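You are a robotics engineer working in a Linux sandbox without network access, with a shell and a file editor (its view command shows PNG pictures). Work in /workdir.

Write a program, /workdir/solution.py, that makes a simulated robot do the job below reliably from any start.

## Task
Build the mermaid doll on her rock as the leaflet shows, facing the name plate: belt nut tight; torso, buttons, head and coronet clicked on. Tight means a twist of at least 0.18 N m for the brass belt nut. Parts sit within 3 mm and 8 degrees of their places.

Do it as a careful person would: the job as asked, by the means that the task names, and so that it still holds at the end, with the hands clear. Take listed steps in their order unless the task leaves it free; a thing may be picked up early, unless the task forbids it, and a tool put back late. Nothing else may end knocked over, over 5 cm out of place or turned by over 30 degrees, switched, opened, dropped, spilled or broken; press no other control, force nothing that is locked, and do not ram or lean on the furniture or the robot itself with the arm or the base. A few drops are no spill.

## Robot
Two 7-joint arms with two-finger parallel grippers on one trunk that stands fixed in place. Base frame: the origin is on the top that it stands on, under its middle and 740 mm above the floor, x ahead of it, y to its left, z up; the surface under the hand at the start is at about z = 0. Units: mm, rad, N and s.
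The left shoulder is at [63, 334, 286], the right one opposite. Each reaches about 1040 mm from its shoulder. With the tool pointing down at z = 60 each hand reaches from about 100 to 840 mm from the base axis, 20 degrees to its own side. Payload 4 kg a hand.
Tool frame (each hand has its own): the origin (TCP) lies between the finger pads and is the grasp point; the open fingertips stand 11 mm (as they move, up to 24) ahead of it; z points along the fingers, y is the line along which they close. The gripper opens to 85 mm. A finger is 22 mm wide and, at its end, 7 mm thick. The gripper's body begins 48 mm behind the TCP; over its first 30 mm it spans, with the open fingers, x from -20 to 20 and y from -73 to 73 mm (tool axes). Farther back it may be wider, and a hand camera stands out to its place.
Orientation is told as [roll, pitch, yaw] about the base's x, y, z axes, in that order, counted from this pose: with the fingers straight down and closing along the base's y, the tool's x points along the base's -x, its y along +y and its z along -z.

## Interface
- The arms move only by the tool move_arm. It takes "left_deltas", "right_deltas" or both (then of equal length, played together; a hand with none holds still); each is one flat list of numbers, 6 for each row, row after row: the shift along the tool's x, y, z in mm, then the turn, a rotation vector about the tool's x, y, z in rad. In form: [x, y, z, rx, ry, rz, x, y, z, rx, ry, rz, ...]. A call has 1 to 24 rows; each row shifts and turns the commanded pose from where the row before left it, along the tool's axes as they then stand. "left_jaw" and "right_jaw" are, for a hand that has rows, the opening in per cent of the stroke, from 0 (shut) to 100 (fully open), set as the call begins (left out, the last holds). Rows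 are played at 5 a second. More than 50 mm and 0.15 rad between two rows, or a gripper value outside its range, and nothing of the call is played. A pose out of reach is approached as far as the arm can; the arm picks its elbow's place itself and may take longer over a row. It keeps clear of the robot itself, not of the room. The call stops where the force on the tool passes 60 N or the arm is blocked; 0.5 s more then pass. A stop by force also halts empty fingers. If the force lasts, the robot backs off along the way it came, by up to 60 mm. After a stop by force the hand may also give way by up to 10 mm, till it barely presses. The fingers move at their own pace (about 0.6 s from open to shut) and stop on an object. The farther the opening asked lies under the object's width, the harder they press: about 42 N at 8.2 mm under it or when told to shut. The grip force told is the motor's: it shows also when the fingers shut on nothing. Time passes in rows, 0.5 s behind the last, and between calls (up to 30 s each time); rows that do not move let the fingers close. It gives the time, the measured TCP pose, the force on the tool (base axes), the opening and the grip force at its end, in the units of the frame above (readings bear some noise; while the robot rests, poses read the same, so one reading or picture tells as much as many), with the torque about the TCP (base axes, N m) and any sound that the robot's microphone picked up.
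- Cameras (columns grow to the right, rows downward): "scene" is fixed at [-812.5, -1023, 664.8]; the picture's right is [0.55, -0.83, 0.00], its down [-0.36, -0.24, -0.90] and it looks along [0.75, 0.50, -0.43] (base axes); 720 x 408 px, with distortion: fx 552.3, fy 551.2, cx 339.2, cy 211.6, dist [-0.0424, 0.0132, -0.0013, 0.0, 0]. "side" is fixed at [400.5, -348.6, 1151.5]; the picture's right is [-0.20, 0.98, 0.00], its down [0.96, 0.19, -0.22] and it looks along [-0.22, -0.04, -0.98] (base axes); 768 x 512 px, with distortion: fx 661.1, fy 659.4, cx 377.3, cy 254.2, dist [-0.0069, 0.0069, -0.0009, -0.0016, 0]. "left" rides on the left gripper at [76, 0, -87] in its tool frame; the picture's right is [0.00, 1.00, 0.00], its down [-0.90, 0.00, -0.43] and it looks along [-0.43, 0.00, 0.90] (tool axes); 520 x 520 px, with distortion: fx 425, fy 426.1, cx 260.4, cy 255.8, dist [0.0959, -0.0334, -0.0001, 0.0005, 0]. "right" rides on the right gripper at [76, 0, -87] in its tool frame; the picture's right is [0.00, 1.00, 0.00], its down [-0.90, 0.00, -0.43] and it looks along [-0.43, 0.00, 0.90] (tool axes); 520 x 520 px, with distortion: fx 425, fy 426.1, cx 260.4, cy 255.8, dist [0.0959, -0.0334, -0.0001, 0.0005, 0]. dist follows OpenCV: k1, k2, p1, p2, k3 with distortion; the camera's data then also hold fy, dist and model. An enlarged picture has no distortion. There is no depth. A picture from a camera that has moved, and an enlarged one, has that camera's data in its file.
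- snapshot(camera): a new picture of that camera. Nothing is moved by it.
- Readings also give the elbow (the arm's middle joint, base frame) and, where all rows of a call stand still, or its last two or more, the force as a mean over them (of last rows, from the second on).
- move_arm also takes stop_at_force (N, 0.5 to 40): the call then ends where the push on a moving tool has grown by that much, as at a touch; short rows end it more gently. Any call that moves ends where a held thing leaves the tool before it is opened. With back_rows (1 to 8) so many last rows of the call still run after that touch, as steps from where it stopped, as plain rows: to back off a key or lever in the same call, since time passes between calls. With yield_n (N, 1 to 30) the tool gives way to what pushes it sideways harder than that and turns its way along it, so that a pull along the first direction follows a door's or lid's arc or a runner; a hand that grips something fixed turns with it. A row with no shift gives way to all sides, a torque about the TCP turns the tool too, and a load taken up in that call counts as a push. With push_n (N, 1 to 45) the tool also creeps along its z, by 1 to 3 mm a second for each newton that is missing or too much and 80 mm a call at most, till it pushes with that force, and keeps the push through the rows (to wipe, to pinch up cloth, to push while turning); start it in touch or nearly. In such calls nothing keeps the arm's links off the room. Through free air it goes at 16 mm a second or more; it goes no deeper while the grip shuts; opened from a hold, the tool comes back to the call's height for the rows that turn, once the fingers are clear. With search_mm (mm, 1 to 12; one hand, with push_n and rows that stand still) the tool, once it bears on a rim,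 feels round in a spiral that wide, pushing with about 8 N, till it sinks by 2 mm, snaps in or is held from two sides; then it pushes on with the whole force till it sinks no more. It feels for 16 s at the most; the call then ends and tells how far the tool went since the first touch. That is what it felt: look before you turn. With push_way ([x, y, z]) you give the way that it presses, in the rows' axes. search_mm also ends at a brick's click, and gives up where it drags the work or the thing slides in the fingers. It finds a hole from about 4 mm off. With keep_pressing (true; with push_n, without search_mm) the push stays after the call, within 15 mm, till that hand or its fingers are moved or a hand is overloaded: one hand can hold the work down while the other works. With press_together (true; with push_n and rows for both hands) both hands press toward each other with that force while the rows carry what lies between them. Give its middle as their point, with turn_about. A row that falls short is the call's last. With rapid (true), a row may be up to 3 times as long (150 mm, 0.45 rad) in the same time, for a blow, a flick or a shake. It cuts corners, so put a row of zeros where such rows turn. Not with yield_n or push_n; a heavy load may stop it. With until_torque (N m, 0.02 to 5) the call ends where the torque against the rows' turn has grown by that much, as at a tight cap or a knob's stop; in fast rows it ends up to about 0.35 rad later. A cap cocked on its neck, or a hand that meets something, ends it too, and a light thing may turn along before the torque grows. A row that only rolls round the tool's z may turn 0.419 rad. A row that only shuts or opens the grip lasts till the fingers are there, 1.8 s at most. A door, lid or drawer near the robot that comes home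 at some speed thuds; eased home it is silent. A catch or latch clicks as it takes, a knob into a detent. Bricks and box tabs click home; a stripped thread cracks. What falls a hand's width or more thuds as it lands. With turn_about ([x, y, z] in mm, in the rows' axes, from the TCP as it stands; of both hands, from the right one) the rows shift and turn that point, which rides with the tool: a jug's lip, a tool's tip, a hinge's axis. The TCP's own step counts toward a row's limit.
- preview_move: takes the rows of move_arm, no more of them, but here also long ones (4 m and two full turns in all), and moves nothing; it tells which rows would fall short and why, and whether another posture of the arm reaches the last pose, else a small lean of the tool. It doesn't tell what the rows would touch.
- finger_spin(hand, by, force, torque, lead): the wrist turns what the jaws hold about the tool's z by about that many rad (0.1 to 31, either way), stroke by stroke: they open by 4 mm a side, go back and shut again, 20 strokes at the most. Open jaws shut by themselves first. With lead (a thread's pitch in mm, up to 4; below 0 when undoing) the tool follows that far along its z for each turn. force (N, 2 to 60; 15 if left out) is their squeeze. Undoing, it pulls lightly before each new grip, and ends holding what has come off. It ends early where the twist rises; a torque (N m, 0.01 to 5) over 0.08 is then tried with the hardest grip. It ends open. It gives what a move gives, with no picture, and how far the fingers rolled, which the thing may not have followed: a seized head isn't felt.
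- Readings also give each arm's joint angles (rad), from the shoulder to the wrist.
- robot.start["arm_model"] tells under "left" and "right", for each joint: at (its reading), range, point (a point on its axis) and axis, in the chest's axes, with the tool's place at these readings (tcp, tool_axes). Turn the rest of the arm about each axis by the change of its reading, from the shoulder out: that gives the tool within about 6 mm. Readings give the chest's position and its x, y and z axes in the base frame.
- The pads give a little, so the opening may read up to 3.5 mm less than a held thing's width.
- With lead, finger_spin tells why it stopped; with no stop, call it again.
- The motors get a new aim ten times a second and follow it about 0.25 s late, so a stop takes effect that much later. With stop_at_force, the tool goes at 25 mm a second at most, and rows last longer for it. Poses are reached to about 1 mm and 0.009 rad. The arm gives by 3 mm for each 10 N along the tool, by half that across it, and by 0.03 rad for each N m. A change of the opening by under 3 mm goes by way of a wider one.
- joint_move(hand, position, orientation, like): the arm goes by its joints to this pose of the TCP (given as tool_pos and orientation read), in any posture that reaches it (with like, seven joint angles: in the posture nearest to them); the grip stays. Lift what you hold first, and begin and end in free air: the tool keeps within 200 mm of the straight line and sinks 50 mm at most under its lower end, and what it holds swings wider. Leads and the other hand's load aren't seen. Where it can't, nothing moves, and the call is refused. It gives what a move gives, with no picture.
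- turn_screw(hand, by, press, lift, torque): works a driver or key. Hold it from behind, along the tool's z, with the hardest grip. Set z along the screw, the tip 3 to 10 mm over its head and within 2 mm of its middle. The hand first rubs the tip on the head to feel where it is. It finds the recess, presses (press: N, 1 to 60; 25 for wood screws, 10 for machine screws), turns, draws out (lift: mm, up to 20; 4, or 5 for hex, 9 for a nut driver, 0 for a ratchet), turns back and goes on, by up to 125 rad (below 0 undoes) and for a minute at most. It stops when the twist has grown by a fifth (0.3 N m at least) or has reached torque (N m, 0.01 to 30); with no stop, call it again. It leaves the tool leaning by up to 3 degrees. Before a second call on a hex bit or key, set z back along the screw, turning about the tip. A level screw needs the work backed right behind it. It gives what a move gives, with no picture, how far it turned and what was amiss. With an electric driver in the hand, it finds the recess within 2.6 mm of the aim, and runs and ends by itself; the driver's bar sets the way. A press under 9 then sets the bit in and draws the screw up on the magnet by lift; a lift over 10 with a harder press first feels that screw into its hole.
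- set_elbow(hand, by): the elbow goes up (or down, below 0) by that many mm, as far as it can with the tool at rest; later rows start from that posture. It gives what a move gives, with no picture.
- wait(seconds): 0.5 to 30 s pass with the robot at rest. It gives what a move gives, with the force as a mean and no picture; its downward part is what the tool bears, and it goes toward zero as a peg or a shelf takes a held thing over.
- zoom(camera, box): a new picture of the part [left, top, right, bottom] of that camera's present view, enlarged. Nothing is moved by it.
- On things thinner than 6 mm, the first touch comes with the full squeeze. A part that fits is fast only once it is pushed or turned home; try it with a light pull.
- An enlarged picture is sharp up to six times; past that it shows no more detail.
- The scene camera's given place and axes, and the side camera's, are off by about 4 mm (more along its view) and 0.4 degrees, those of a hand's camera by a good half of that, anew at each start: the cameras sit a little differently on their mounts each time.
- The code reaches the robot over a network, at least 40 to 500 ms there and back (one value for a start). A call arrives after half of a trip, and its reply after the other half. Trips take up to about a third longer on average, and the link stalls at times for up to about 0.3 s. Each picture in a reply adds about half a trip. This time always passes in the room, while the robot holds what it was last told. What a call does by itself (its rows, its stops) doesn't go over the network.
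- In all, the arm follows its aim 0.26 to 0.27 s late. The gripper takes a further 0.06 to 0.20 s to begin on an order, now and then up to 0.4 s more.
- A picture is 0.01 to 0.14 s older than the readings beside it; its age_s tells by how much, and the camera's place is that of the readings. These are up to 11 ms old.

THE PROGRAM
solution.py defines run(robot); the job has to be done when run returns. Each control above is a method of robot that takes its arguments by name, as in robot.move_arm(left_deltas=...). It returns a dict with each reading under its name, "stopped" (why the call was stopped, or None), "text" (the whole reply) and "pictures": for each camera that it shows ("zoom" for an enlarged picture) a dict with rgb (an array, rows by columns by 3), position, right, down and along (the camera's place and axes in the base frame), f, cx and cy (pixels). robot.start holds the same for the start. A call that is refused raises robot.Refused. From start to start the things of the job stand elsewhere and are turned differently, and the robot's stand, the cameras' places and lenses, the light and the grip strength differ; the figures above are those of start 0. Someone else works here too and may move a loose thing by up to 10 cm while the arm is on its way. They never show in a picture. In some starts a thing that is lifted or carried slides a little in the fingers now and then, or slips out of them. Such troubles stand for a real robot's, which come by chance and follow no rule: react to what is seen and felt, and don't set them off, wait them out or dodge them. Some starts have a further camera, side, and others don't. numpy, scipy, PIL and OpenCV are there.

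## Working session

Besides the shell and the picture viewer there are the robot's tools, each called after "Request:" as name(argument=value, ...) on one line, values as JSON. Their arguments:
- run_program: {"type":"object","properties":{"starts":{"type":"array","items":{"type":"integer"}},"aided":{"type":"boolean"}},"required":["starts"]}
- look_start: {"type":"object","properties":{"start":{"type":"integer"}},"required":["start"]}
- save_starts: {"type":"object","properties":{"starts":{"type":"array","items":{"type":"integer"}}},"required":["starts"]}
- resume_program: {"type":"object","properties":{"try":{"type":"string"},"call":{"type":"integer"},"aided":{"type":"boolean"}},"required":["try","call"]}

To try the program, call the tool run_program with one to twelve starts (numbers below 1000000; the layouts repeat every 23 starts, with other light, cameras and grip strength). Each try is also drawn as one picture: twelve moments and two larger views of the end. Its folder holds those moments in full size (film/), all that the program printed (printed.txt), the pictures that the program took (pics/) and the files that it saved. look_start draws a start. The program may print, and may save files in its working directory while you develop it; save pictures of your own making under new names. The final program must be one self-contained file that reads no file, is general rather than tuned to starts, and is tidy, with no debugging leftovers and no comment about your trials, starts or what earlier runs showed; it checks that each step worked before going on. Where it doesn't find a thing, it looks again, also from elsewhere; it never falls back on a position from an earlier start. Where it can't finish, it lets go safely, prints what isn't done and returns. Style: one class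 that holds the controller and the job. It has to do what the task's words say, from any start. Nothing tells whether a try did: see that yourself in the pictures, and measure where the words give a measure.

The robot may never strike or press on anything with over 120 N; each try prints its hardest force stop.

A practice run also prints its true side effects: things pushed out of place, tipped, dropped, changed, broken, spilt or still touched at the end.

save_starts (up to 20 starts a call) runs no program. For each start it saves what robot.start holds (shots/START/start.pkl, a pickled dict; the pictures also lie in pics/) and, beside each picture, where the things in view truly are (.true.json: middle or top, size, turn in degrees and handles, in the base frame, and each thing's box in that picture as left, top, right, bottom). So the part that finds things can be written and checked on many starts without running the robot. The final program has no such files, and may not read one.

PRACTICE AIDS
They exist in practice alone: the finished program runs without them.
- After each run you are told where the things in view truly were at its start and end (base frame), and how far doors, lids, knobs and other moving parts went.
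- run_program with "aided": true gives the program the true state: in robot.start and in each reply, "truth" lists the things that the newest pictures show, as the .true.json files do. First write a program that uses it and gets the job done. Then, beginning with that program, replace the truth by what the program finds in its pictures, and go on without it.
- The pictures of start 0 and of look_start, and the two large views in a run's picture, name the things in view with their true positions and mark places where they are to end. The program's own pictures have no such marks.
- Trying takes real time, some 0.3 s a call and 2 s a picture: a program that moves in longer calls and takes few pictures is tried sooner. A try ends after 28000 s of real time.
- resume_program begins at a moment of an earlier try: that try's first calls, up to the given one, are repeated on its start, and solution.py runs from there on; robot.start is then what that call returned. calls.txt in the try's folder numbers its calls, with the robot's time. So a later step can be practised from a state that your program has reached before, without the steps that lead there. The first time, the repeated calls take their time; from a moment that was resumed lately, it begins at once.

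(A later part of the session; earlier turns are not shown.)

View /tmp/g.png

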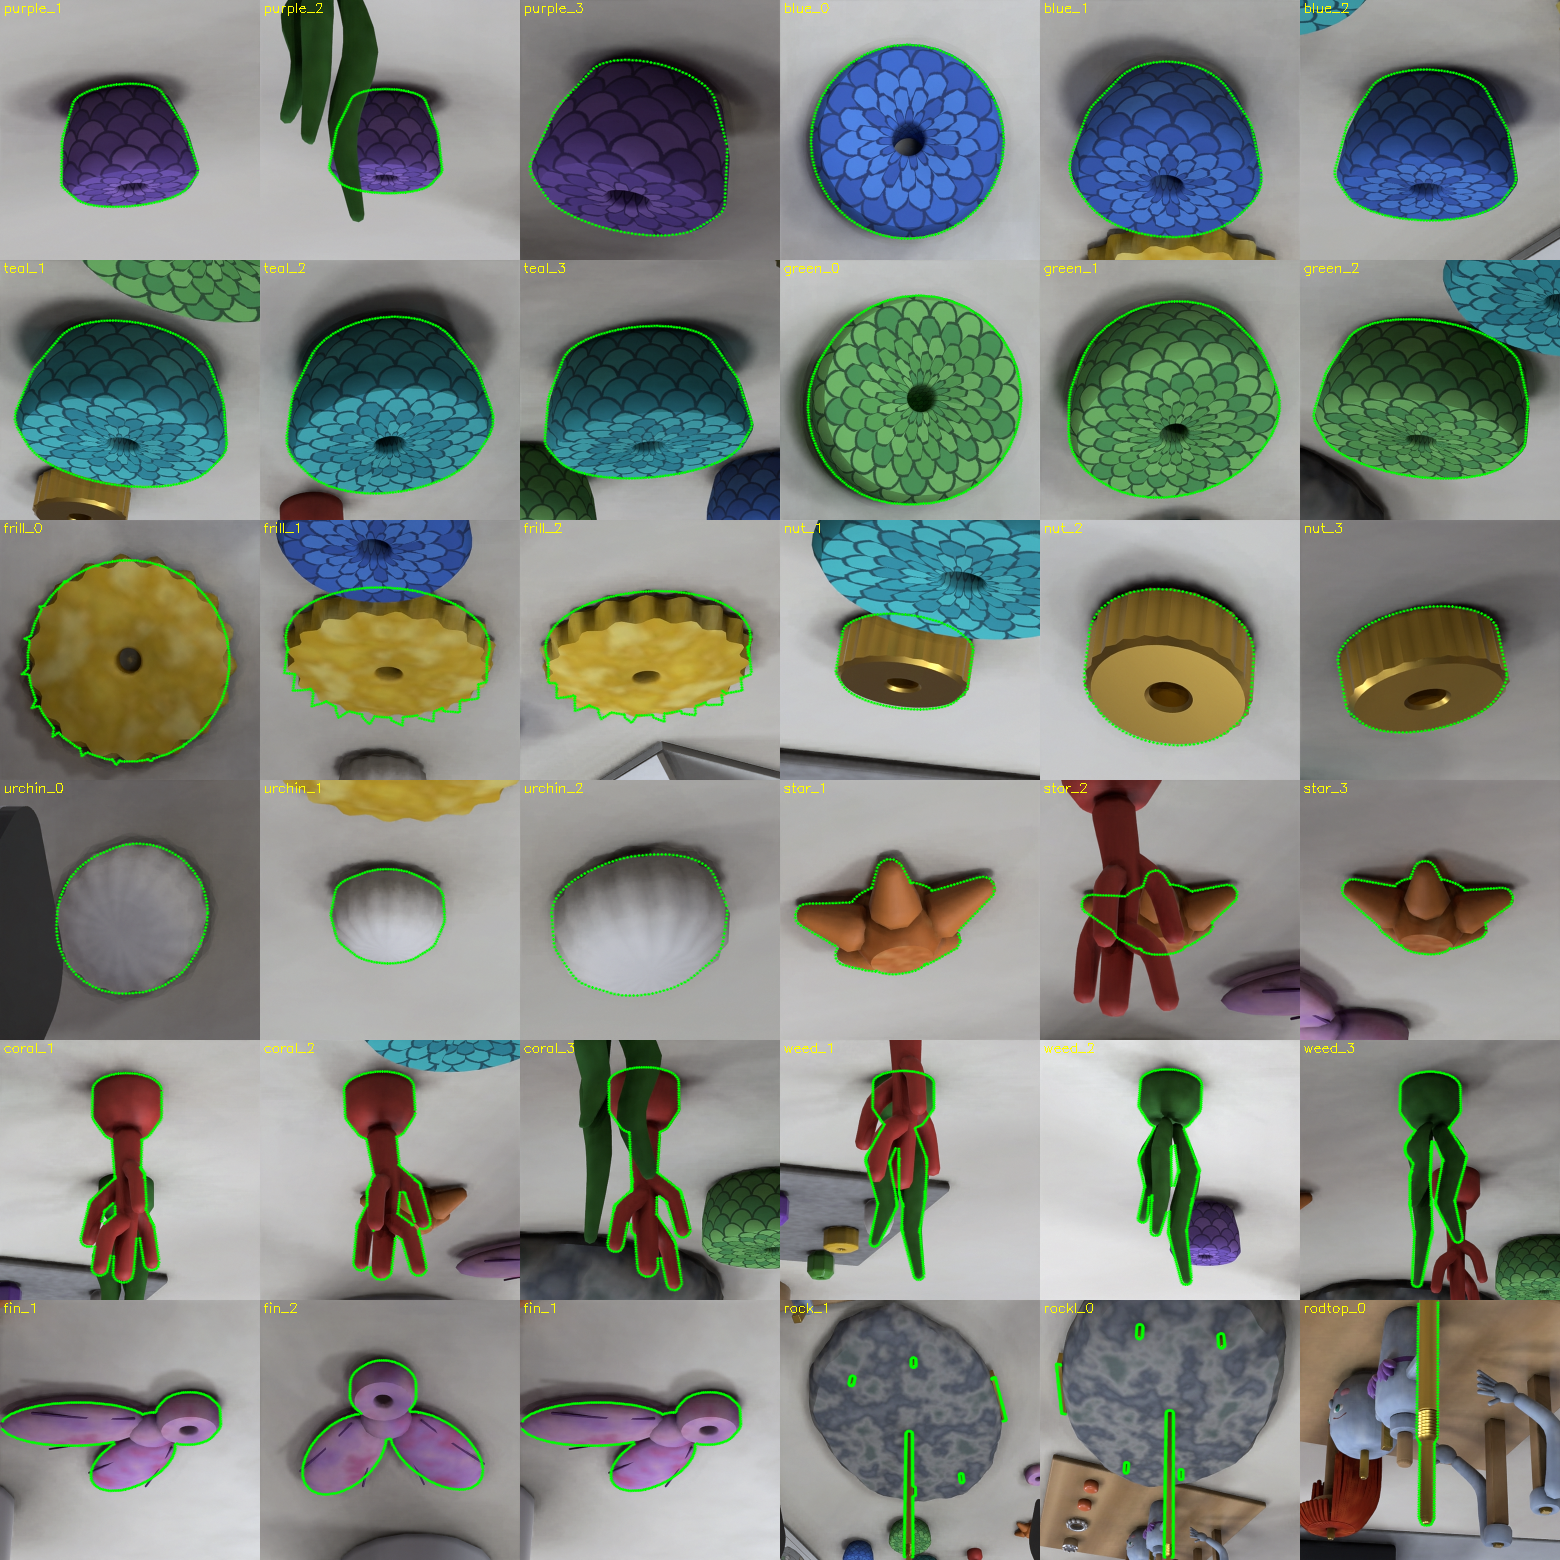

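```bash
cd /workdir; ls -la . src tools runs
```

```text
.:
total 80
drwxr-xr-x  9 agent agent  4096 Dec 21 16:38 .
drwxr-xr-x 22 root  root   4096 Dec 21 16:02 ..
drwxr-xr-x  2 agent agent  4096 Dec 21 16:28 __pycache__
-rw-r--r--  1 agent agent   200 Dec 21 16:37 build.py
-rw-r--r--  1 agent agent  1339 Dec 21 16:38 dev.py
-rw-r--r--  1 agent agent   591 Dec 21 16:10 grid.py
-rw-r--r--  1 agent agent  7526 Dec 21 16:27 lib.py
-rw-r--r--  1 agent agent 15596 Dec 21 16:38 mer.py
drwxr-xr-x  2 agent agent  4096 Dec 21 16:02 pics
drwxr-xr-x  9 agent agent  4096 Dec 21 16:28 runs
drwxr-xr-x 25 agent agent  4096 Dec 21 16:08 shots
-rw-r--r--  1 agent agent  3366 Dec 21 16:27 solution.py
drwxr-xr-x  2 agent agent  4096 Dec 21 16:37 src
drwxr-xr-x  3 agent agent  4096 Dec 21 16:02 start0
drwxr-xr-x  2 agent agent  4096 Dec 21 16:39 tools

runs:
total 44
drwxr-xr-x 9 agent agent  4096 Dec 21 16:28 .
drwxr-xr-x 9 agent agent  4096 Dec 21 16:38 ..
drwxr-xr-x 4 agent agent  4096 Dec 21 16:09 003_start1
drwxr-xr-x 4 agent agent  4096 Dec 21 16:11 004_start1
drwxr-xr-x 4 agent agent  4096 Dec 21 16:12 005_start1
drwxr-xr-x 4 agent agent  4096 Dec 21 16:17 006_start1
drwxr-xr-x 4 agent agent  4096 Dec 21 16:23 007_start1
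drwxr-xr-x 4 agent agent  4096 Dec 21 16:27 008_start1
drwxr-xr-x 4 agent agent 12288 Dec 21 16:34 009_start1

src:
total 36
drwxr-xr-x 2 agent agent  4096 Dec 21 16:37 .
drwxr-xr-x 9 agent agent  4096 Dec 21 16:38 ..
-rw-r--r-- 1 agent agent   377 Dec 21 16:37 00_head.py
-rw-r--r-- 1 agent agent   752 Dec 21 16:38 02_colours.py
-rw-r--r-- 1 agent agent    75 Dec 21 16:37 05_class.py
-rw-r--r-- 1 agent agent  3849 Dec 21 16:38 10_geometry.py
-rw-r--r-- 1 agent agent 10543 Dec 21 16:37 20_fit.py

tools:
total 32
drwxr-xr-x 2 agent agent 4096 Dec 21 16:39 .
drwxr-xr-x 9 agent agent 4096 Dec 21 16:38 ..
-rw-r--r-- 1 agent agent 1566 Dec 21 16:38 carve.py
-rw-r--r-- 1 agent agent 3692 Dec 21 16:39 model0.py
-rw-r--r-- 1 agent agent 4893 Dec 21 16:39 models.pkl
-rw-r--r-- 1 agent agent 3402 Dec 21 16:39 refine.py
-rw-r--r-- 1 agent agent 2522 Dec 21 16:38 tri.py
```

```bash
cd /workdir; cat lib.py; cat dev.py; cat build.py; for f in src/*.py; do echo "#### $f"; cat $f; done
```

```text
import numpy as np, cv2, json, time, pickle, os
from scipy.spatial.transform import Rotation as Rot
np.set_printoptions(precision=2, suppress=True, linewidth=200)
R0 = np.diag([-1.0, 1.0, -1.0])
def rz(a): return Rot.from_euler('z', a, degrees=True).as_matrix()
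def ry(a): return Rot.from_euler('y', a, degrees=True).as_matrix()
def rx(a): return Rot.from_euler('x', a, degrees=True).as_matrix()
def ori2R(o): return Rot.from_euler('xyz', o).as_matrix() @ R0
def R2ori(R): return Rot.from_matrix(R @ R0).as_euler('xyz')
def down(yaw, tilt=0, roll=0):
    "tilt>0: camera side down"
    return rz(yaw) @ ry(-tilt) @ rx(roll) @ R0
CAM = np.array([76., 0, -87]); CA = np.array([-0.4301, 0, 0.9028])
SH = {'left': np.array([60., 330, 286]), 'right': np.array([60., -330, 286])}
def wrap(a): return (a+180) % 360-180
def lookpose(target, yaw, elev, dist):
    R = down(yaw, 64.53-elev)
    cam = np.array(target, float) - R@CA*dist
    return cam - R@CAM, R
def ik(h, p, R, psi=0):
    d = p - 309.5*R[:, 2] - SH[h]; D = np.linalg.norm(d); L1, L2 = 420.8, 314.3
    if not 245 < D < 733: return None
    u = d/D; up = np.array([0, 0, 1.])-u*u[2]; up /= np.linalg.norm(up); sd = np.cross(up, u)
    a = (L1*L1-L2*L2+D*D)/(2*D); E = a*u+np.sqrt(L1*L1-a*a)*(np.cos(psi)*up+np.sin(psi)*sd)
    e = E/L1; f = (d-E)/L2
    q2 = np.arccos(e[2]); q1 = np.arctan2(e[1], e[0])
    if e[:2]@u[:2] < 0: q2 = -q2; q1 = (q1+2*np.pi) % (2*np.pi)-np.pi
    A = rz(np.degrees(q1))@ry(np.degrees(q2)); g = A.T@f
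    q4 = np.arccos(g[2]); q3 = -np.arctan2(g[1], g[0])
    A = A@rz(-np.degrees(q3))@ry(np.degrees(q4)); M = A.T@R@np.diag([-1, -1, 1.])
    q6 = np.arccos(M[2, 2]); q5 = -np.arctan2(M[1, 2], M[0, 2]); q7 = -np.arctan2(M[2, 1], -M[2, 0])
    q = np.array([q1, q2, q3, q4, q5, q6, q7])
    return q*np.array([-1, 1, -1, 1, -1, 1, -1]) if h == 'left' else q
class Ctl:
    def __init__(s, robot):
        s.r = robot; s.last = dict(robot.start); s.n = 0
    def upd(s, r):
        s.last.update(r); return r
    def pose(s, h):
        return np.array(s.last[h+'_tool_pos'], float), ori2R(s.last[h+'_orientation'])
    def q(s, h): return np.array(s.last[h+'_joint angles'])
    def path(s, h, p, R, p1, R1, step=45, ang=0.14):
        def split(R):
            z = R[:, 2]; ax = np.cross([0, 0, -1.], z); n = np.linalg.norm(ax)
            sw = ax/n*np.arctan2(n, -z[2]) if n > 1e-9 else np.zeros(3)
            M = Rot.from_rotvec(-sw).as_matrix()@R@R0
            return sw, np.degrees(np.arctan2(M[1, 0], M[0, 0]))
        s0, y0 = split(R); s1, y1 = split(R1)
        best = None
        for k in (0, -1, 1):
            dy = wrap(y1-y0)+360*k
            n = max(1, int(np.ceil(max(np.linalg.norm(p1-p)/step, np.hypot(np.radians(dy), np.linalg.norm(s1-s0))/ang))))
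            P = [(p+(p1-p)*i/n, Rot.from_rotvec(s0+(s1-s0)*i/n).as_matrix()@rz(y0+dy*i/n)@R0) for i in range(n+1)]
            qs = [q[6] for q in (ik(h, *a) for a in P) if q is not None]
            if not qs: return P
            q7 = np.unwrap([s.q(h)[6]]+qs)
            cost = max(0, abs(q7[-1])-3.1)*1000+abs(dy)
            if best is None or cost < best[0]: best = cost, P
        return best[1]
    def go(s, h, p1, R1=None, jaw=None, step=45, ang=0.14, still=0, **kw):
        p, R = s.pose(h)
        if R1 is None: R1 = R
        P = s.path(h, p, R, np.array(p1, float), R1, step, ang)
        rows = [list(a[1].T@(b[0]-a[0]))+list(Rot.from_matrix(a[1].T@b[1]).as_rotvec()) for a, b in zip(P, P[1:])]+[[0]*6]*still
        while rows:
            a = {h+'_deltas': [float(v) for r in rows[:24] for v in r]}
            if jaw is not None: a[h+'_jaw'] = float(jaw)
            r = s.upd(s.r.move_arm(**a, **kw)); rows = rows[24:]
            if r['stopped']: print('STOPPED', r['stopped']); break
        e = s.pose(h)[0]-p1
        if np.linalg.norm(e) > 3 and not r['stopped']: print('short', e, s.q(h))
        return r
    def jaw(s, h, mm):
        return s.upd(s.r.move_arm(**{h+'_deltas': [0.]*6, h+'_jaw': float(np.clip(mm/85*100, 0, 100))}))
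    def save(s, name, pic, h=None):
        d = dict(pic)
        if h: d['tool'] = s.pose(h); d['q'] = s.q(h); d['hand'] = h
        d['truth'] = s.last.get('truth'); d['last'] = {k: v for k, v in s.last.items() if k != 'pictures'}
        pickle.dump(d, open(name+'.pkl', 'wb'))
        cv2.imwrite(name+'.png', pic['rgb'][..., ::-1])
    def snap(s, h, name=None):
        p = s.upd(s.r.snapshot(camera=h))['pictures'][h]
        if name: s.save(name, p, h if h in ('left', 'right') else None)
        return p
    def zoom(s, h, box, name=None):
        p = s.upd(s.r.zoom(camera=h, box=[float(b) for b in box]))['pictures']['zoom']
        if name: s.save(name, p, h if h in ('left', 'right') else None)
        return p
    def campose(s, h):
        p, R = s.pose(h)
        return dict(position=p+R@CAM, right=R[:, 1], down=R@np.array([-0.9028, 0, -0.4301]), along=R@CA, f=425., fy=426.1, cx=260.4, cy=255.8, dist=np.array([0.0959, -0.0334, -0.0001, 0.0005, 0]))
    def zoomat(s, h, X, size, name=None):
        c = s.campose(h); uv = proj(c, np.array([X], float))[0]
        w = np.clip(425*size/2/((X-c['position'])@c['along']), 40, 259)
        u, v = np.clip(uv, w, 520-w)
        return s.zoom(h, [u-w, v-w, u+w, v+w], name)
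def proj(c, X):
    Y = (X-c['position'])@np.array([c['right'], c['down'], c['along']]).T
    x = Y[..., 0]/Y[..., 2]; y = Y[..., 1]/Y[..., 2]
    if 'dist' in c:
        k1, k2, p1, p2, k3 = c['dist']; r = x*x+y*y; g = 1+r*(k1+r*(k2+r*k3))
        x, y = x*g+2*p1*x*y+p2*(r+2*x*x), y*g+p1*(r+2*y*y)+2*p2*x*y
    return np.stack([c['cx']+c['f']*x, c['cy']+c.get('fy', c['f'])*y], -1)
def tip(w): return 11+np.sqrt(57.15**2-(w/2-5.5)**2)-43.55
def hand_dist(P, w):
    "distance of tool-frame points from the hand"
    t = tip(w); a = w/2
    B = np.array([[-11,11,a,a+7,t-38,t],[-9,9,a+7,a+14,t-38,t-5],[-16,16,a,a+33,t-56,t-36],[-20,20,0,max(a+33,50),-60,t-54],[-20,20,0,73,-95,-60 if w<60 else -48],[-20,20,0,30,-95,-48],
        [-56,-37,0,18,-120,-81],[63,96,0,14,-117,-81],[36,70,0,5,-126,-100],[30,78,0,45,-160,-135]])
    Q = P.copy(); Q[..., 1] = np.abs(Q[..., 1])
    d = np.maximum(B[:, ::2]-Q[..., None, :], Q[..., None, :]-B[:, 1::2])
    d = (np.linalg.norm(np.maximum(d, 0), axis=-1)+np.minimum(d.max(-1), 0)).min(-1)
    r = np.hypot(P[..., 0], P[..., 1]); z = P[..., 2]
    for rad, z0, z1 in ((38, -200, -92), (52, -360, -200)):
        d = np.minimum(d, np.hypot(np.maximum(r-rad, 0), np.maximum(np.maximum(z0-z, z-z1), 0)))
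    return d
def cyl(x, y, r, h, z0=0):
    a = np.linspace(0, 2*np.pi, max(4, int(r)), endpoint=False)
    return np.array([[x+q*np.cos(t), y+q*np.sin(t), z] for t in a for z in np.linspace(z0, h, int((h-z0)/10)+2) for q in (r,)]+[[x, y, h]])
def room(truth):
    O = [cyl(60, 330, 55, 350), cyl(60, -330, 55, 350), cyl(0, 0, 60, 140), cyl(-30, 0, 40, 600)]
    rock = [t for t in truth if t['name'] == 'display rock'][0]['centre']; o = np.array([rock[0]-279, rock[1]-101, 0])
    A, B, C = np.array([[530, 280, 3], [460, -139, 3], [676, 256, 265.]])
    u, v = np.meshgrid(np.linspace(0, 1, 43), np.linspace(0, 1, 31))
    O.append(o+A+u.reshape(-1, 1)*(B-A)+v.reshape(-1, 1)*(C-A))
    O.append(o+np.array([60, 330, 0])+A+u.reshape(-1, 1)*(A-B)*0.8+v.reshape(-1, 1)*(C-A)-[30, 130, 0])
    for t in truth:
        x, y, z = t['centre']
        if t['name'] == 'display rock': O += [cyl(x, y, 4, 177), cyl(x, y, 100, 40)]
        else: O.append(cyl(x, y, max(t['size'][:2])/2, t['foot_top_z'][1]))
    return np.vstack(O)
import sys; sys.path.insert(0,'/workdir')
from lib import *
import mer
from mer import *
M=MermaidBuilder.__new__(MermaidBuilder)
HE=np.array([1.2,-4.0,-1.2,-2.2e-3,-0.5e-3,-2.5e-3]); W=np.array([150,135,118.])
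def sview(n,run='009_start1',he=HE):
    d=pickle.load(open(f'/workdir/runs/{run}/{n}.pkl','rb')); v=M.make_view(d,M.camera_pose(d)@M.twist(he),W); v['raw']=d['rgb']; v['given']=M.camera_pose(d); v['name']=n; return v
def overlay(v,things,size=400,others=(),crop=None):
    im=np.clip(v['rgb']*170,0,255).astype(np.uint8)[...,::-1].copy(); o=np.zeros(2)
    if crop is not None:
        c,r=crop; o=c-r; k=size/(2*r); im=cv2.warpAffine(im,np.array([[k,0,-k*o[0]],[0,k,-k*o[1]]]),(size,size),flags=cv2.INTER_CUBIC)
    else: k=size/im.shape[1]; im=cv2.resize(im,None,fx=k,fy=k,interpolation=cv2.INTER_AREA); o=o+0.5/k-0.5
    for i,(p,T) in enumerate(things):
        for u in M.outline(v,p,T,[t for j,t in enumerate(things) if j!=i]+list(others))['pixels']:
            cv2.circle(im,tuple(np.round((u-o)*k*16).astype(int)),12,(0,255,0),-1,cv2.LINE_AA,4)
    cv2.putText(im,v.get('name',''),(3,12),0,0.45,(0,255,255),1)
    return im
def sheet(ims,n,out='/tmp/g.png'):
    ims=list(ims)
    while len(ims)%n: ims.append(np.zeros_like(ims[0]))
    cv2.imwrite(out,np.vstack([np.hstack(ims[i:i+n]) for i in range(0,len(ims),n)]))
import glob,sys
src=''.join(open(f).read() for f in sorted(glob.glob('/workdir/src/[0-9]*.py')))
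open('/workdir/mer.py','w').write(src)
if len(sys.argv)>1: open('/workdir/solution.py','w').write(src)
#### src/00_head.py
"""Builds the mermaid doll on her rock."""
import itertools

import cv2
import numpy as np
from scipy.spatial import ConvexHull
from scipy.spatial.transform import Rotation

_LEVEL = (np.arange(240) + 0.5) / 120 - 1
_TURN = np.arange(240) * np.pi * (3 - 5 ** 0.5)
BALL = 1.01 * np.c_[np.sqrt(1 - _LEVEL ** 2) * np.cos(_TURN), np.sqrt(1 - _LEVEL ** 2) * np.sin(_TURN), _LEVEL]

#### src/02_colours.py
# Hue (degrees) and strength against the table's colour, and the spreads across and along the hue.
COLOURS = {
    "red": (32, 0.41, 0.04, 0.08), "weed": (141, 0.30, 0.04, 0.07), "orange": (53, 0.33, 0.03, 0.06),
    "brass": (70, 0.31, 0.03, 0.07), "teal": (-143, 0.30, 0.05, 0.06), "purple": (-70, 0.24, 0.045, 0.055),
    "yellow": (77, 0.32, 0.03, 0.06), "white": (-106, 0.0, 0.02, 0.03), "pink": (-27, 0.14, 0.05, 0.035),
    "green": (146, 0.21, 0.035, 0.045), "blue": (-108, 0.34, 0.045, 0.07), "button": (46, 0.37, 0.03, 0.06),
    "wood": (60, 0.14, 0.02, 0.03), "silver": (-104, 0.02, 0.025, 0.04), "skin": (-108, 0.095, 0.025, 0.03),
    "yarn": (37, 0.60, 0.05, 0.11), "stone": (-110, 0.04, 0.03, 0.04), "dark": (-110, 0.05, 0.08, 0.1),
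}

#### src/05_class.py

class MermaidBuilder:
    """The controller of both arms and the job."""

#### src/10_geometry.py
    # ------------------------------------------------------------------ geometry

    @staticmethod
    def frame(x=0.0, y=0.0, z=0.0, yaw=0.0, pitch=0.0, roll=0.0):
        """A 4 x 4 pose from a place (mm) and turns (degrees)."""
        pose = np.eye(4)
        pose[:3, :3] = Rotation.from_euler("ZYX", [yaw, pitch, roll], degrees=True).as_matrix()
        pose[:3, 3] = x, y, z
        return pose

    @staticmethod
    def twist(step):
        """A 4 x 4 pose from a shift and a rotation vector."""
        pose = np.eye(4)
        pose[:3, :3] = Rotation.from_rotvec(step[3:]).as_matrix()
        pose[:3, 3] = step[:3]
        return pose

    @staticmethod
    def untwist(pose):
        return np.r_[pose[:3, 3], Rotation.from_matrix(pose[:3, :3]).as_rotvec()]

    @staticmethod
    def carry(pose, points):
        return np.asarray(points, float) @ pose[:3, :3].T + pose[:3, 3]

    @staticmethod
    def shifted(pose, by):
        pose = pose.copy()
        pose[:3, 3] += by
        return pose

    @staticmethod
    def yaw_of(pose):
        return float(np.degrees(np.arctan2(pose[1, 0] - pose[0, 1], pose[0, 0] + pose[1, 1])))

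    @staticmethod
    def lean_of(pose):
        return float(np.degrees(np.arccos(np.clip(pose[2, 2], -1, 1))))

    @staticmethod
    def wrap(angle, period=360.0):
        return (angle + period / 2) % period - period / 2

    @classmethod
    def solid(cls, kind, *size):
        """The corner points of the convex pieces that one entry of a shape stands for."""
        if kind == "lathe":
            x, y, depth, profile = size
            radius, height = np.reshape(profile, (-1, 2)).T
            turn = np.linspace(0, 2 * np.pi, 40 if radius.max() > 6 else 16, endpoint=False)
            return [np.stack([x + np.outer(radius, np.cos(turn)), y + depth * np.outer(radius, np.sin(turn)),
                              np.outer(height, turn * 0 + 1)], -1).reshape(-1, 3)]
        if kind == "arc":
            first, last, count, profile = size
            radius, height = np.reshape(profile, (-1, 2)).T
            turns = np.radians(np.linspace(first, last, count + 1))
            return [np.stack([np.outer(radius, np.cos(turn)), np.outer(radius, np.sin(turn)),
                              np.outer(height, turn * 0 + 1)], -1).reshape(-1, 3)
                    for turn in np.linspace(turns[:-1], turns[1:], 4).T]
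        if kind == "box":
            return [np.array(list(itertools.product(size[0:2], size[2:4], size[4:6])), float)]
        if kind == "prism":
            rim = np.reshape(size[2], (-1, 2))
            return [np.vstack([np.c_[rim, np.full(len(rim), z)] for z in size[:2]])]
        if kind == "egg":
            return [cls.carry(cls.frame(*size[:3], size[6]), BALL * size[3:6])]
        if kind == "tube":
            balls = [node[:3] + BALL[::3] * node[3] for node in np.reshape(size[0], (-1, 4))]
            return [np.vstack(pair) for pair in zip(balls, balls[1:])] or balls
        if kind == "round":
            count = size[0]
            return [cls.carry(cls.frame(yaw=360 * k / count), piece)
                    for k in range(count) for piece in cls.solid(*size[1:])]
        return [piece * [side, 1, 1] for side in (1, -1) for piece in cls.solid(*size)]

    @classmethod
    def shape(cls, entries):
        """Convex pieces with their colours, bounding planes and bounding spheres."""
        pieces = []
        for colour, *entry in entries:
            for points in cls.solid(*entry):
                middle = (points.min(0) + points.max(0)) / 2
                pieces.append(dict(colour=colour, points=points, middle=middle,
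                                   radius=np.linalg.norm(points - middle, axis=1).max(),
                                   planes=np.unique(ConvexHull(points).equations.round(4), axis=0)))
        return pieces

#### src/20_fit.py
    # ------------------------------------------------------------------ fitting shapes to pictures

    def project(self, view, points):
        seen = self.carry(view["inverse"], points)
        return seen[..., :2] / np.maximum(seen[..., 2:], 1.0) * view["f"] + view["centre"]

    @staticmethod
    def rays(view, pixels):
        """Directions in the base frame, scaled so that their factor is the depth."""
        flat = (np.asarray(pixels, float) - view["centre"]) / view["f"]
        return np.concatenate([flat, np.ones_like(flat[..., :1])], -1) @ view["pose"][:3, :3].T

    def on_level(self, view, pixels, height):
        rays, eye = self.rays(view, pixels), view["pose"][:3, 3]
        return eye + rays * (height - eye[2]) / np.minimum(rays[..., 2:], -1e-3)

    def first_hits(self, view, pixels, things):
        """For each pixel the depth, the thing's number and the colour of what it shows."""
        rays = self.rays(view, pixels)
        depth = np.full(len(rays), np.inf)
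        number = np.full(len(rays), -1)
        colour = np.full(len(rays), "", dtype="U12")
        square = (rays ** 2).sum(1)
        for k, (pieces, pose) in enumerate(things):
            eye = (view["pose"][:3, 3] - pose[:3, 3]) @ pose[:3, :3]
            ways = rays @ pose[:3, :3]
            for piece in pieces:
                to = piece["middle"] - eye
                near = np.flatnonzero(to @ to - (ways @ to) ** 2 / square < piece["radius"] ** 2)
                if not len(near):
                    continue
                planes = piece["planes"]
                slope = ways[near] @ planes[:, :3].T
                cut = -(planes[:, :3] @ eye + planes[:, 3]) / np.where(np.abs(slope) < 1e-9, 1e-9, slope)
                enter = np.where(slope < 0, cut, 0).max(1)
                hit = (enter < np.where(slope < 0, np.inf, cut).min(1)) & (enter < depth[near])
                depth[near[hit]], number[near[hit]], colour[near[hit]] = enter[hit], k, piece["colour"]
        return depth, number, colour

    def outline(self, view, pieces, pose, others=()):
        """Visible outline points of a shape: places on it, pixels, outward normals and colours."""
        scale = view["f"] / max(self.carry(view["inverse"] @ pose, pieces[0]["middle"])[2], 30)
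        step = max(2.0, 0.7 * scale)
        found = []
        for k, piece in enumerate(pieces):
            if piece["colour"] not in COLOURS:
                continue
            pixels = self.project(view, self.carry(pose, piece["points"]))
            first = cv2.convexHull(pixels.astype(np.float32), returnPoints=False).ravel()
            second = np.roll(first, -1)
            edge = pixels[second] - pixels[first]
            length = np.linalg.norm(edge, axis=1) + 1e-9
            ends = np.cumsum(length)
            along = np.arange(step / 2, min(ends[-1], 4000), step)
            i = np.searchsorted(ends, along)
            share = (1 - (ends[i] - along) / length[i])[:, None]
            found.append((piece["points"][first[i]] * (1 - share) + piece["points"][second[i]] * share,
                          edge[i, ::-1] * [1, -1] / length[i, None], np.full(len(i), piece["colour"], dtype="U12"),
                          np.c_[np.full(len(i), k), first[i], second[i], share]))
        points, normals, colours, source = (np.concatenate(column) for column in zip(*found))
        placed = self.carry(pose, points)
        pixels, depth = self.project(view, placed), self.carry(view["inverse"], placed)[:, 2]
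        keep = ((pixels > 4) & (pixels < np.array(view["rgb"].shape[1::-1]) - 5)).all(1) & (depth > 20)
        things = [(pieces, pose), *others, *view["hand"]]
        for offset in (0.3, 0.9, -0.3):
            i = np.flatnonzero(keep)
            hit, number, colour = self.first_hits(view, pixels[i] + normals[i] * offset * max(scale, 2.5), things)
            if offset > 0:
                keep[i] = (number < 0) | ((colour != colours[i]) & (hit > depth[i] - 0.5))
            else:
                keep[i] = (number < 0) | ((number == 0) & (colour == colours[i]))
        return dict(points=points[keep], pixels=pixels[keep], normals=normals[keep], colours=colours[keep],
                    source=source[keep], scale=scale)

    @staticmethod
    def chroma(rgb):
        """Two shade-free colour coordinates; the table is at their origin."""
        red, green, blue = np.moveaxis(rgb, -1, 0)
        return np.stack([red - green, (red + green - 2 * blue) / 3 ** 0.5], -1) / (rgb.sum(-1) + 0.06)[..., None]

    @staticmethod
    def mismatch(chroma, colour):
        """How far colours lie from a named one, in units of its spread."""
        hue, strength, across, along = COLOURS[colour]
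        cos, sin = np.cos(np.radians(hue)), np.sin(np.radians(hue))
        return np.hypot((chroma[..., 0] * cos + chroma[..., 1] * sin - strength) / along,
                        (chroma[..., 1] * cos - chroma[..., 0] * sin) / across)

    def edges(self, view, line, reach):
        """Edges across an outline within a reach (mm): their offsets (pixels) and weights."""
        pitch = max(0.5, reach * line["scale"] / 18)
        blur = round(max(0.7, min(0.6 * pitch, 3.0)) * 2) / 2
        if blur not in view["blurred"]:
            view["blurred"][blur] = cv2.GaussianBlur(view["rgb"], (0, 0), blur)
        side = int(np.ceil(max(2.5, 0.3 * line["scale"]) / pitch))
        offsets = np.arange(-18 - side, 19 + side) * pitch
        grid = (line["pixels"][:, None] + line["normals"][:, None] * offsets[:, None]).astype(np.float32)
        rgb = cv2.remap(view["blurred"][blur], grid[..., 0], grid[..., 1], cv2.INTER_LINEAR,
                        borderMode=cv2.BORDER_REPLICATE)
        slope = np.linalg.norm(np.gradient(rgb, axis=1), axis=-1)
        left, middle, right = (slope[:, side + k:side + k + 37] for k in (-1, 0, 1))
        where = offsets[side:-side] + pitch * np.clip(
            0.5 * (right - left) / np.maximum(2 * middle - left - right, 1e-9), -0.5, 0.5)
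        inner, outer = rgb[:, :37], rgb[:, 2 * side:]
        contrast = np.linalg.norm(inner - outer, axis=-1) / (np.linalg.norm(inner + outer, axis=-1) / 2 + 0.15)
        weight = ((middle >= left) & (middle > right)) * contrast ** 2 / (contrast ** 2 + 0.1 ** 2)
        chroma = self.chroma(rgb)
        for colour in set(line["colours"]):
            rows = line["colours"] == colour
            off = self.mismatch(chroma[rows], colour)
            gain = 1 / (1 + np.exp(np.clip(2.5 - 2.0 * (off[:, 2 * side:] - off[:, :37]), -20, 20)))
            weight[rows] *= (0.15 + 0.85 * gain) / (1 + (off[:, :37] / 3) ** 4)
        return where, weight

    def fit(self, views, pieces, pose, spread, reach=3.0, others=(), axes=None):
        """Move a shape until its outline lies on the edges in the views.

        spread is how far (mm, degrees) it may shift and turn along the axes, which are its own unless given.
        Returns the pose, the share of its outline that found an edge, and the covariance along those axes."""
        axes = pose if axes is None else axes
        body = np.linalg.inv(axes) @ pose
        spread = np.maximum(np.array(spread, float) * np.repeat([1, np.pi / 180], 3), 1e-5)
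        prior, state = np.diag(spread ** -2.0), np.zeros(6)
        score, normal = 0.0, prior
        for span in (reach, reach / 2, reach / 4 + 0.3, 0.8, 0.8)[0 if reach > 1.6 else 1:]:
            here = axes @ self.twist(state)
            rows, offsets, weights, noise = [], [], [], []
            for view in views:
                line = self.outline(view, pieces, here @ body, others)
                if len(line["points"]) < 4:
                    continue
                where, weight = self.edges(view, line, span)
                local = self.carry(body, line["points"])
                seen = self.carry(view["inverse"] @ here, local)
                pull = np.c_[line["normals"], -(line["normals"] * seen[:, :2]).sum(1) / seen[:, 2]]
                pull = (pull * view["f"] / seen[:, 2:] / line["scale"]) @ (view["inverse"] @ here)[:3, :3]
                rows.append(np.c_[pull @ (np.linalg.inv(here) @ axes)[:3, :3], np.cross(local, pull)])
                offsets.append(where / line["scale"])
                weights.append(weight)
                noise.append(np.full(len(where), np.hypot(0.2, 0.5 / line["scale"])))
            if not rows:
                return pose, 0.0, np.linalg.inv(prior)
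            rows, offsets, weights, noise = (np.concatenate(a) for a in (rows, offsets, weights, noise))
            step = np.zeros(6)
            for width in np.array([0.6, 0.5, 0.4, 0.3, 0.25, 0.2]) * span:
                sigma = np.maximum(width, noise)
                belief = weights * np.exp(-0.5 * ((offsets - (rows @ step)[:, None]) / sigma[:, None]) ** 2)
                total = belief.sum(1)
                trust = total / (total + 0.25) / sigma ** 2 / 6
                normal = (rows.T * trust) @ rows + prior
                aim = (belief * offsets).sum(1) / (total + 1e-9)
                step = np.linalg.solve(normal, rows.T @ (trust * aim) - prior @ state)
            state += step
            miss = (offsets - (rows @ step)[:, None]) / (1.5 * noise[:, None])
            score = float((weights * np.exp(-0.5 * miss ** 2)).max(1).sum() / (len(rows) + 5))
        return axes @ self.twist(state) @ body, score, np.linalg.inv(normal)

    def make_view(self, picture, pose, white, hand=()):
        """A picture without distortion and with the table's colour as grey, and its camera."""
        rgb, centre = picture["rgb"], np.array([picture["cx"], picture["cy"]])
        if "dist" in picture:
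            given = np.array([[picture["f"], 0, centre[0]], [0, picture["fy"], centre[1]], [0, 0, 1]])
            plain = np.array([[picture["f"], 0, centre[0]], [0, picture["f"], centre[1]], [0, 0, 1]])
            grid = cv2.initUndistortRectifyMap(given, np.array(picture["dist"], float), None, plain,
                                               rgb.shape[1::-1], cv2.CV_32FC1)
            rgb = cv2.remap(rgb, *grid, cv2.INTER_CUBIC, borderMode=cv2.BORDER_REPLICATE)
        return dict(rgb=(rgb / white).astype(np.float32), f=picture["f"], centre=centre, pose=pose,
                    inverse=np.linalg.inv(pose), hand=list(hand), blurred={})

    @staticmethod
    def camera_pose(picture):
        pose = np.eye(4)
        pose[:3, :3] = Rotation.from_matrix(np.c_[picture["right"], picture["down"], picture["along"]]).as_matrix()
        pose[:3, 3] = picture["position"]
        return pose
```

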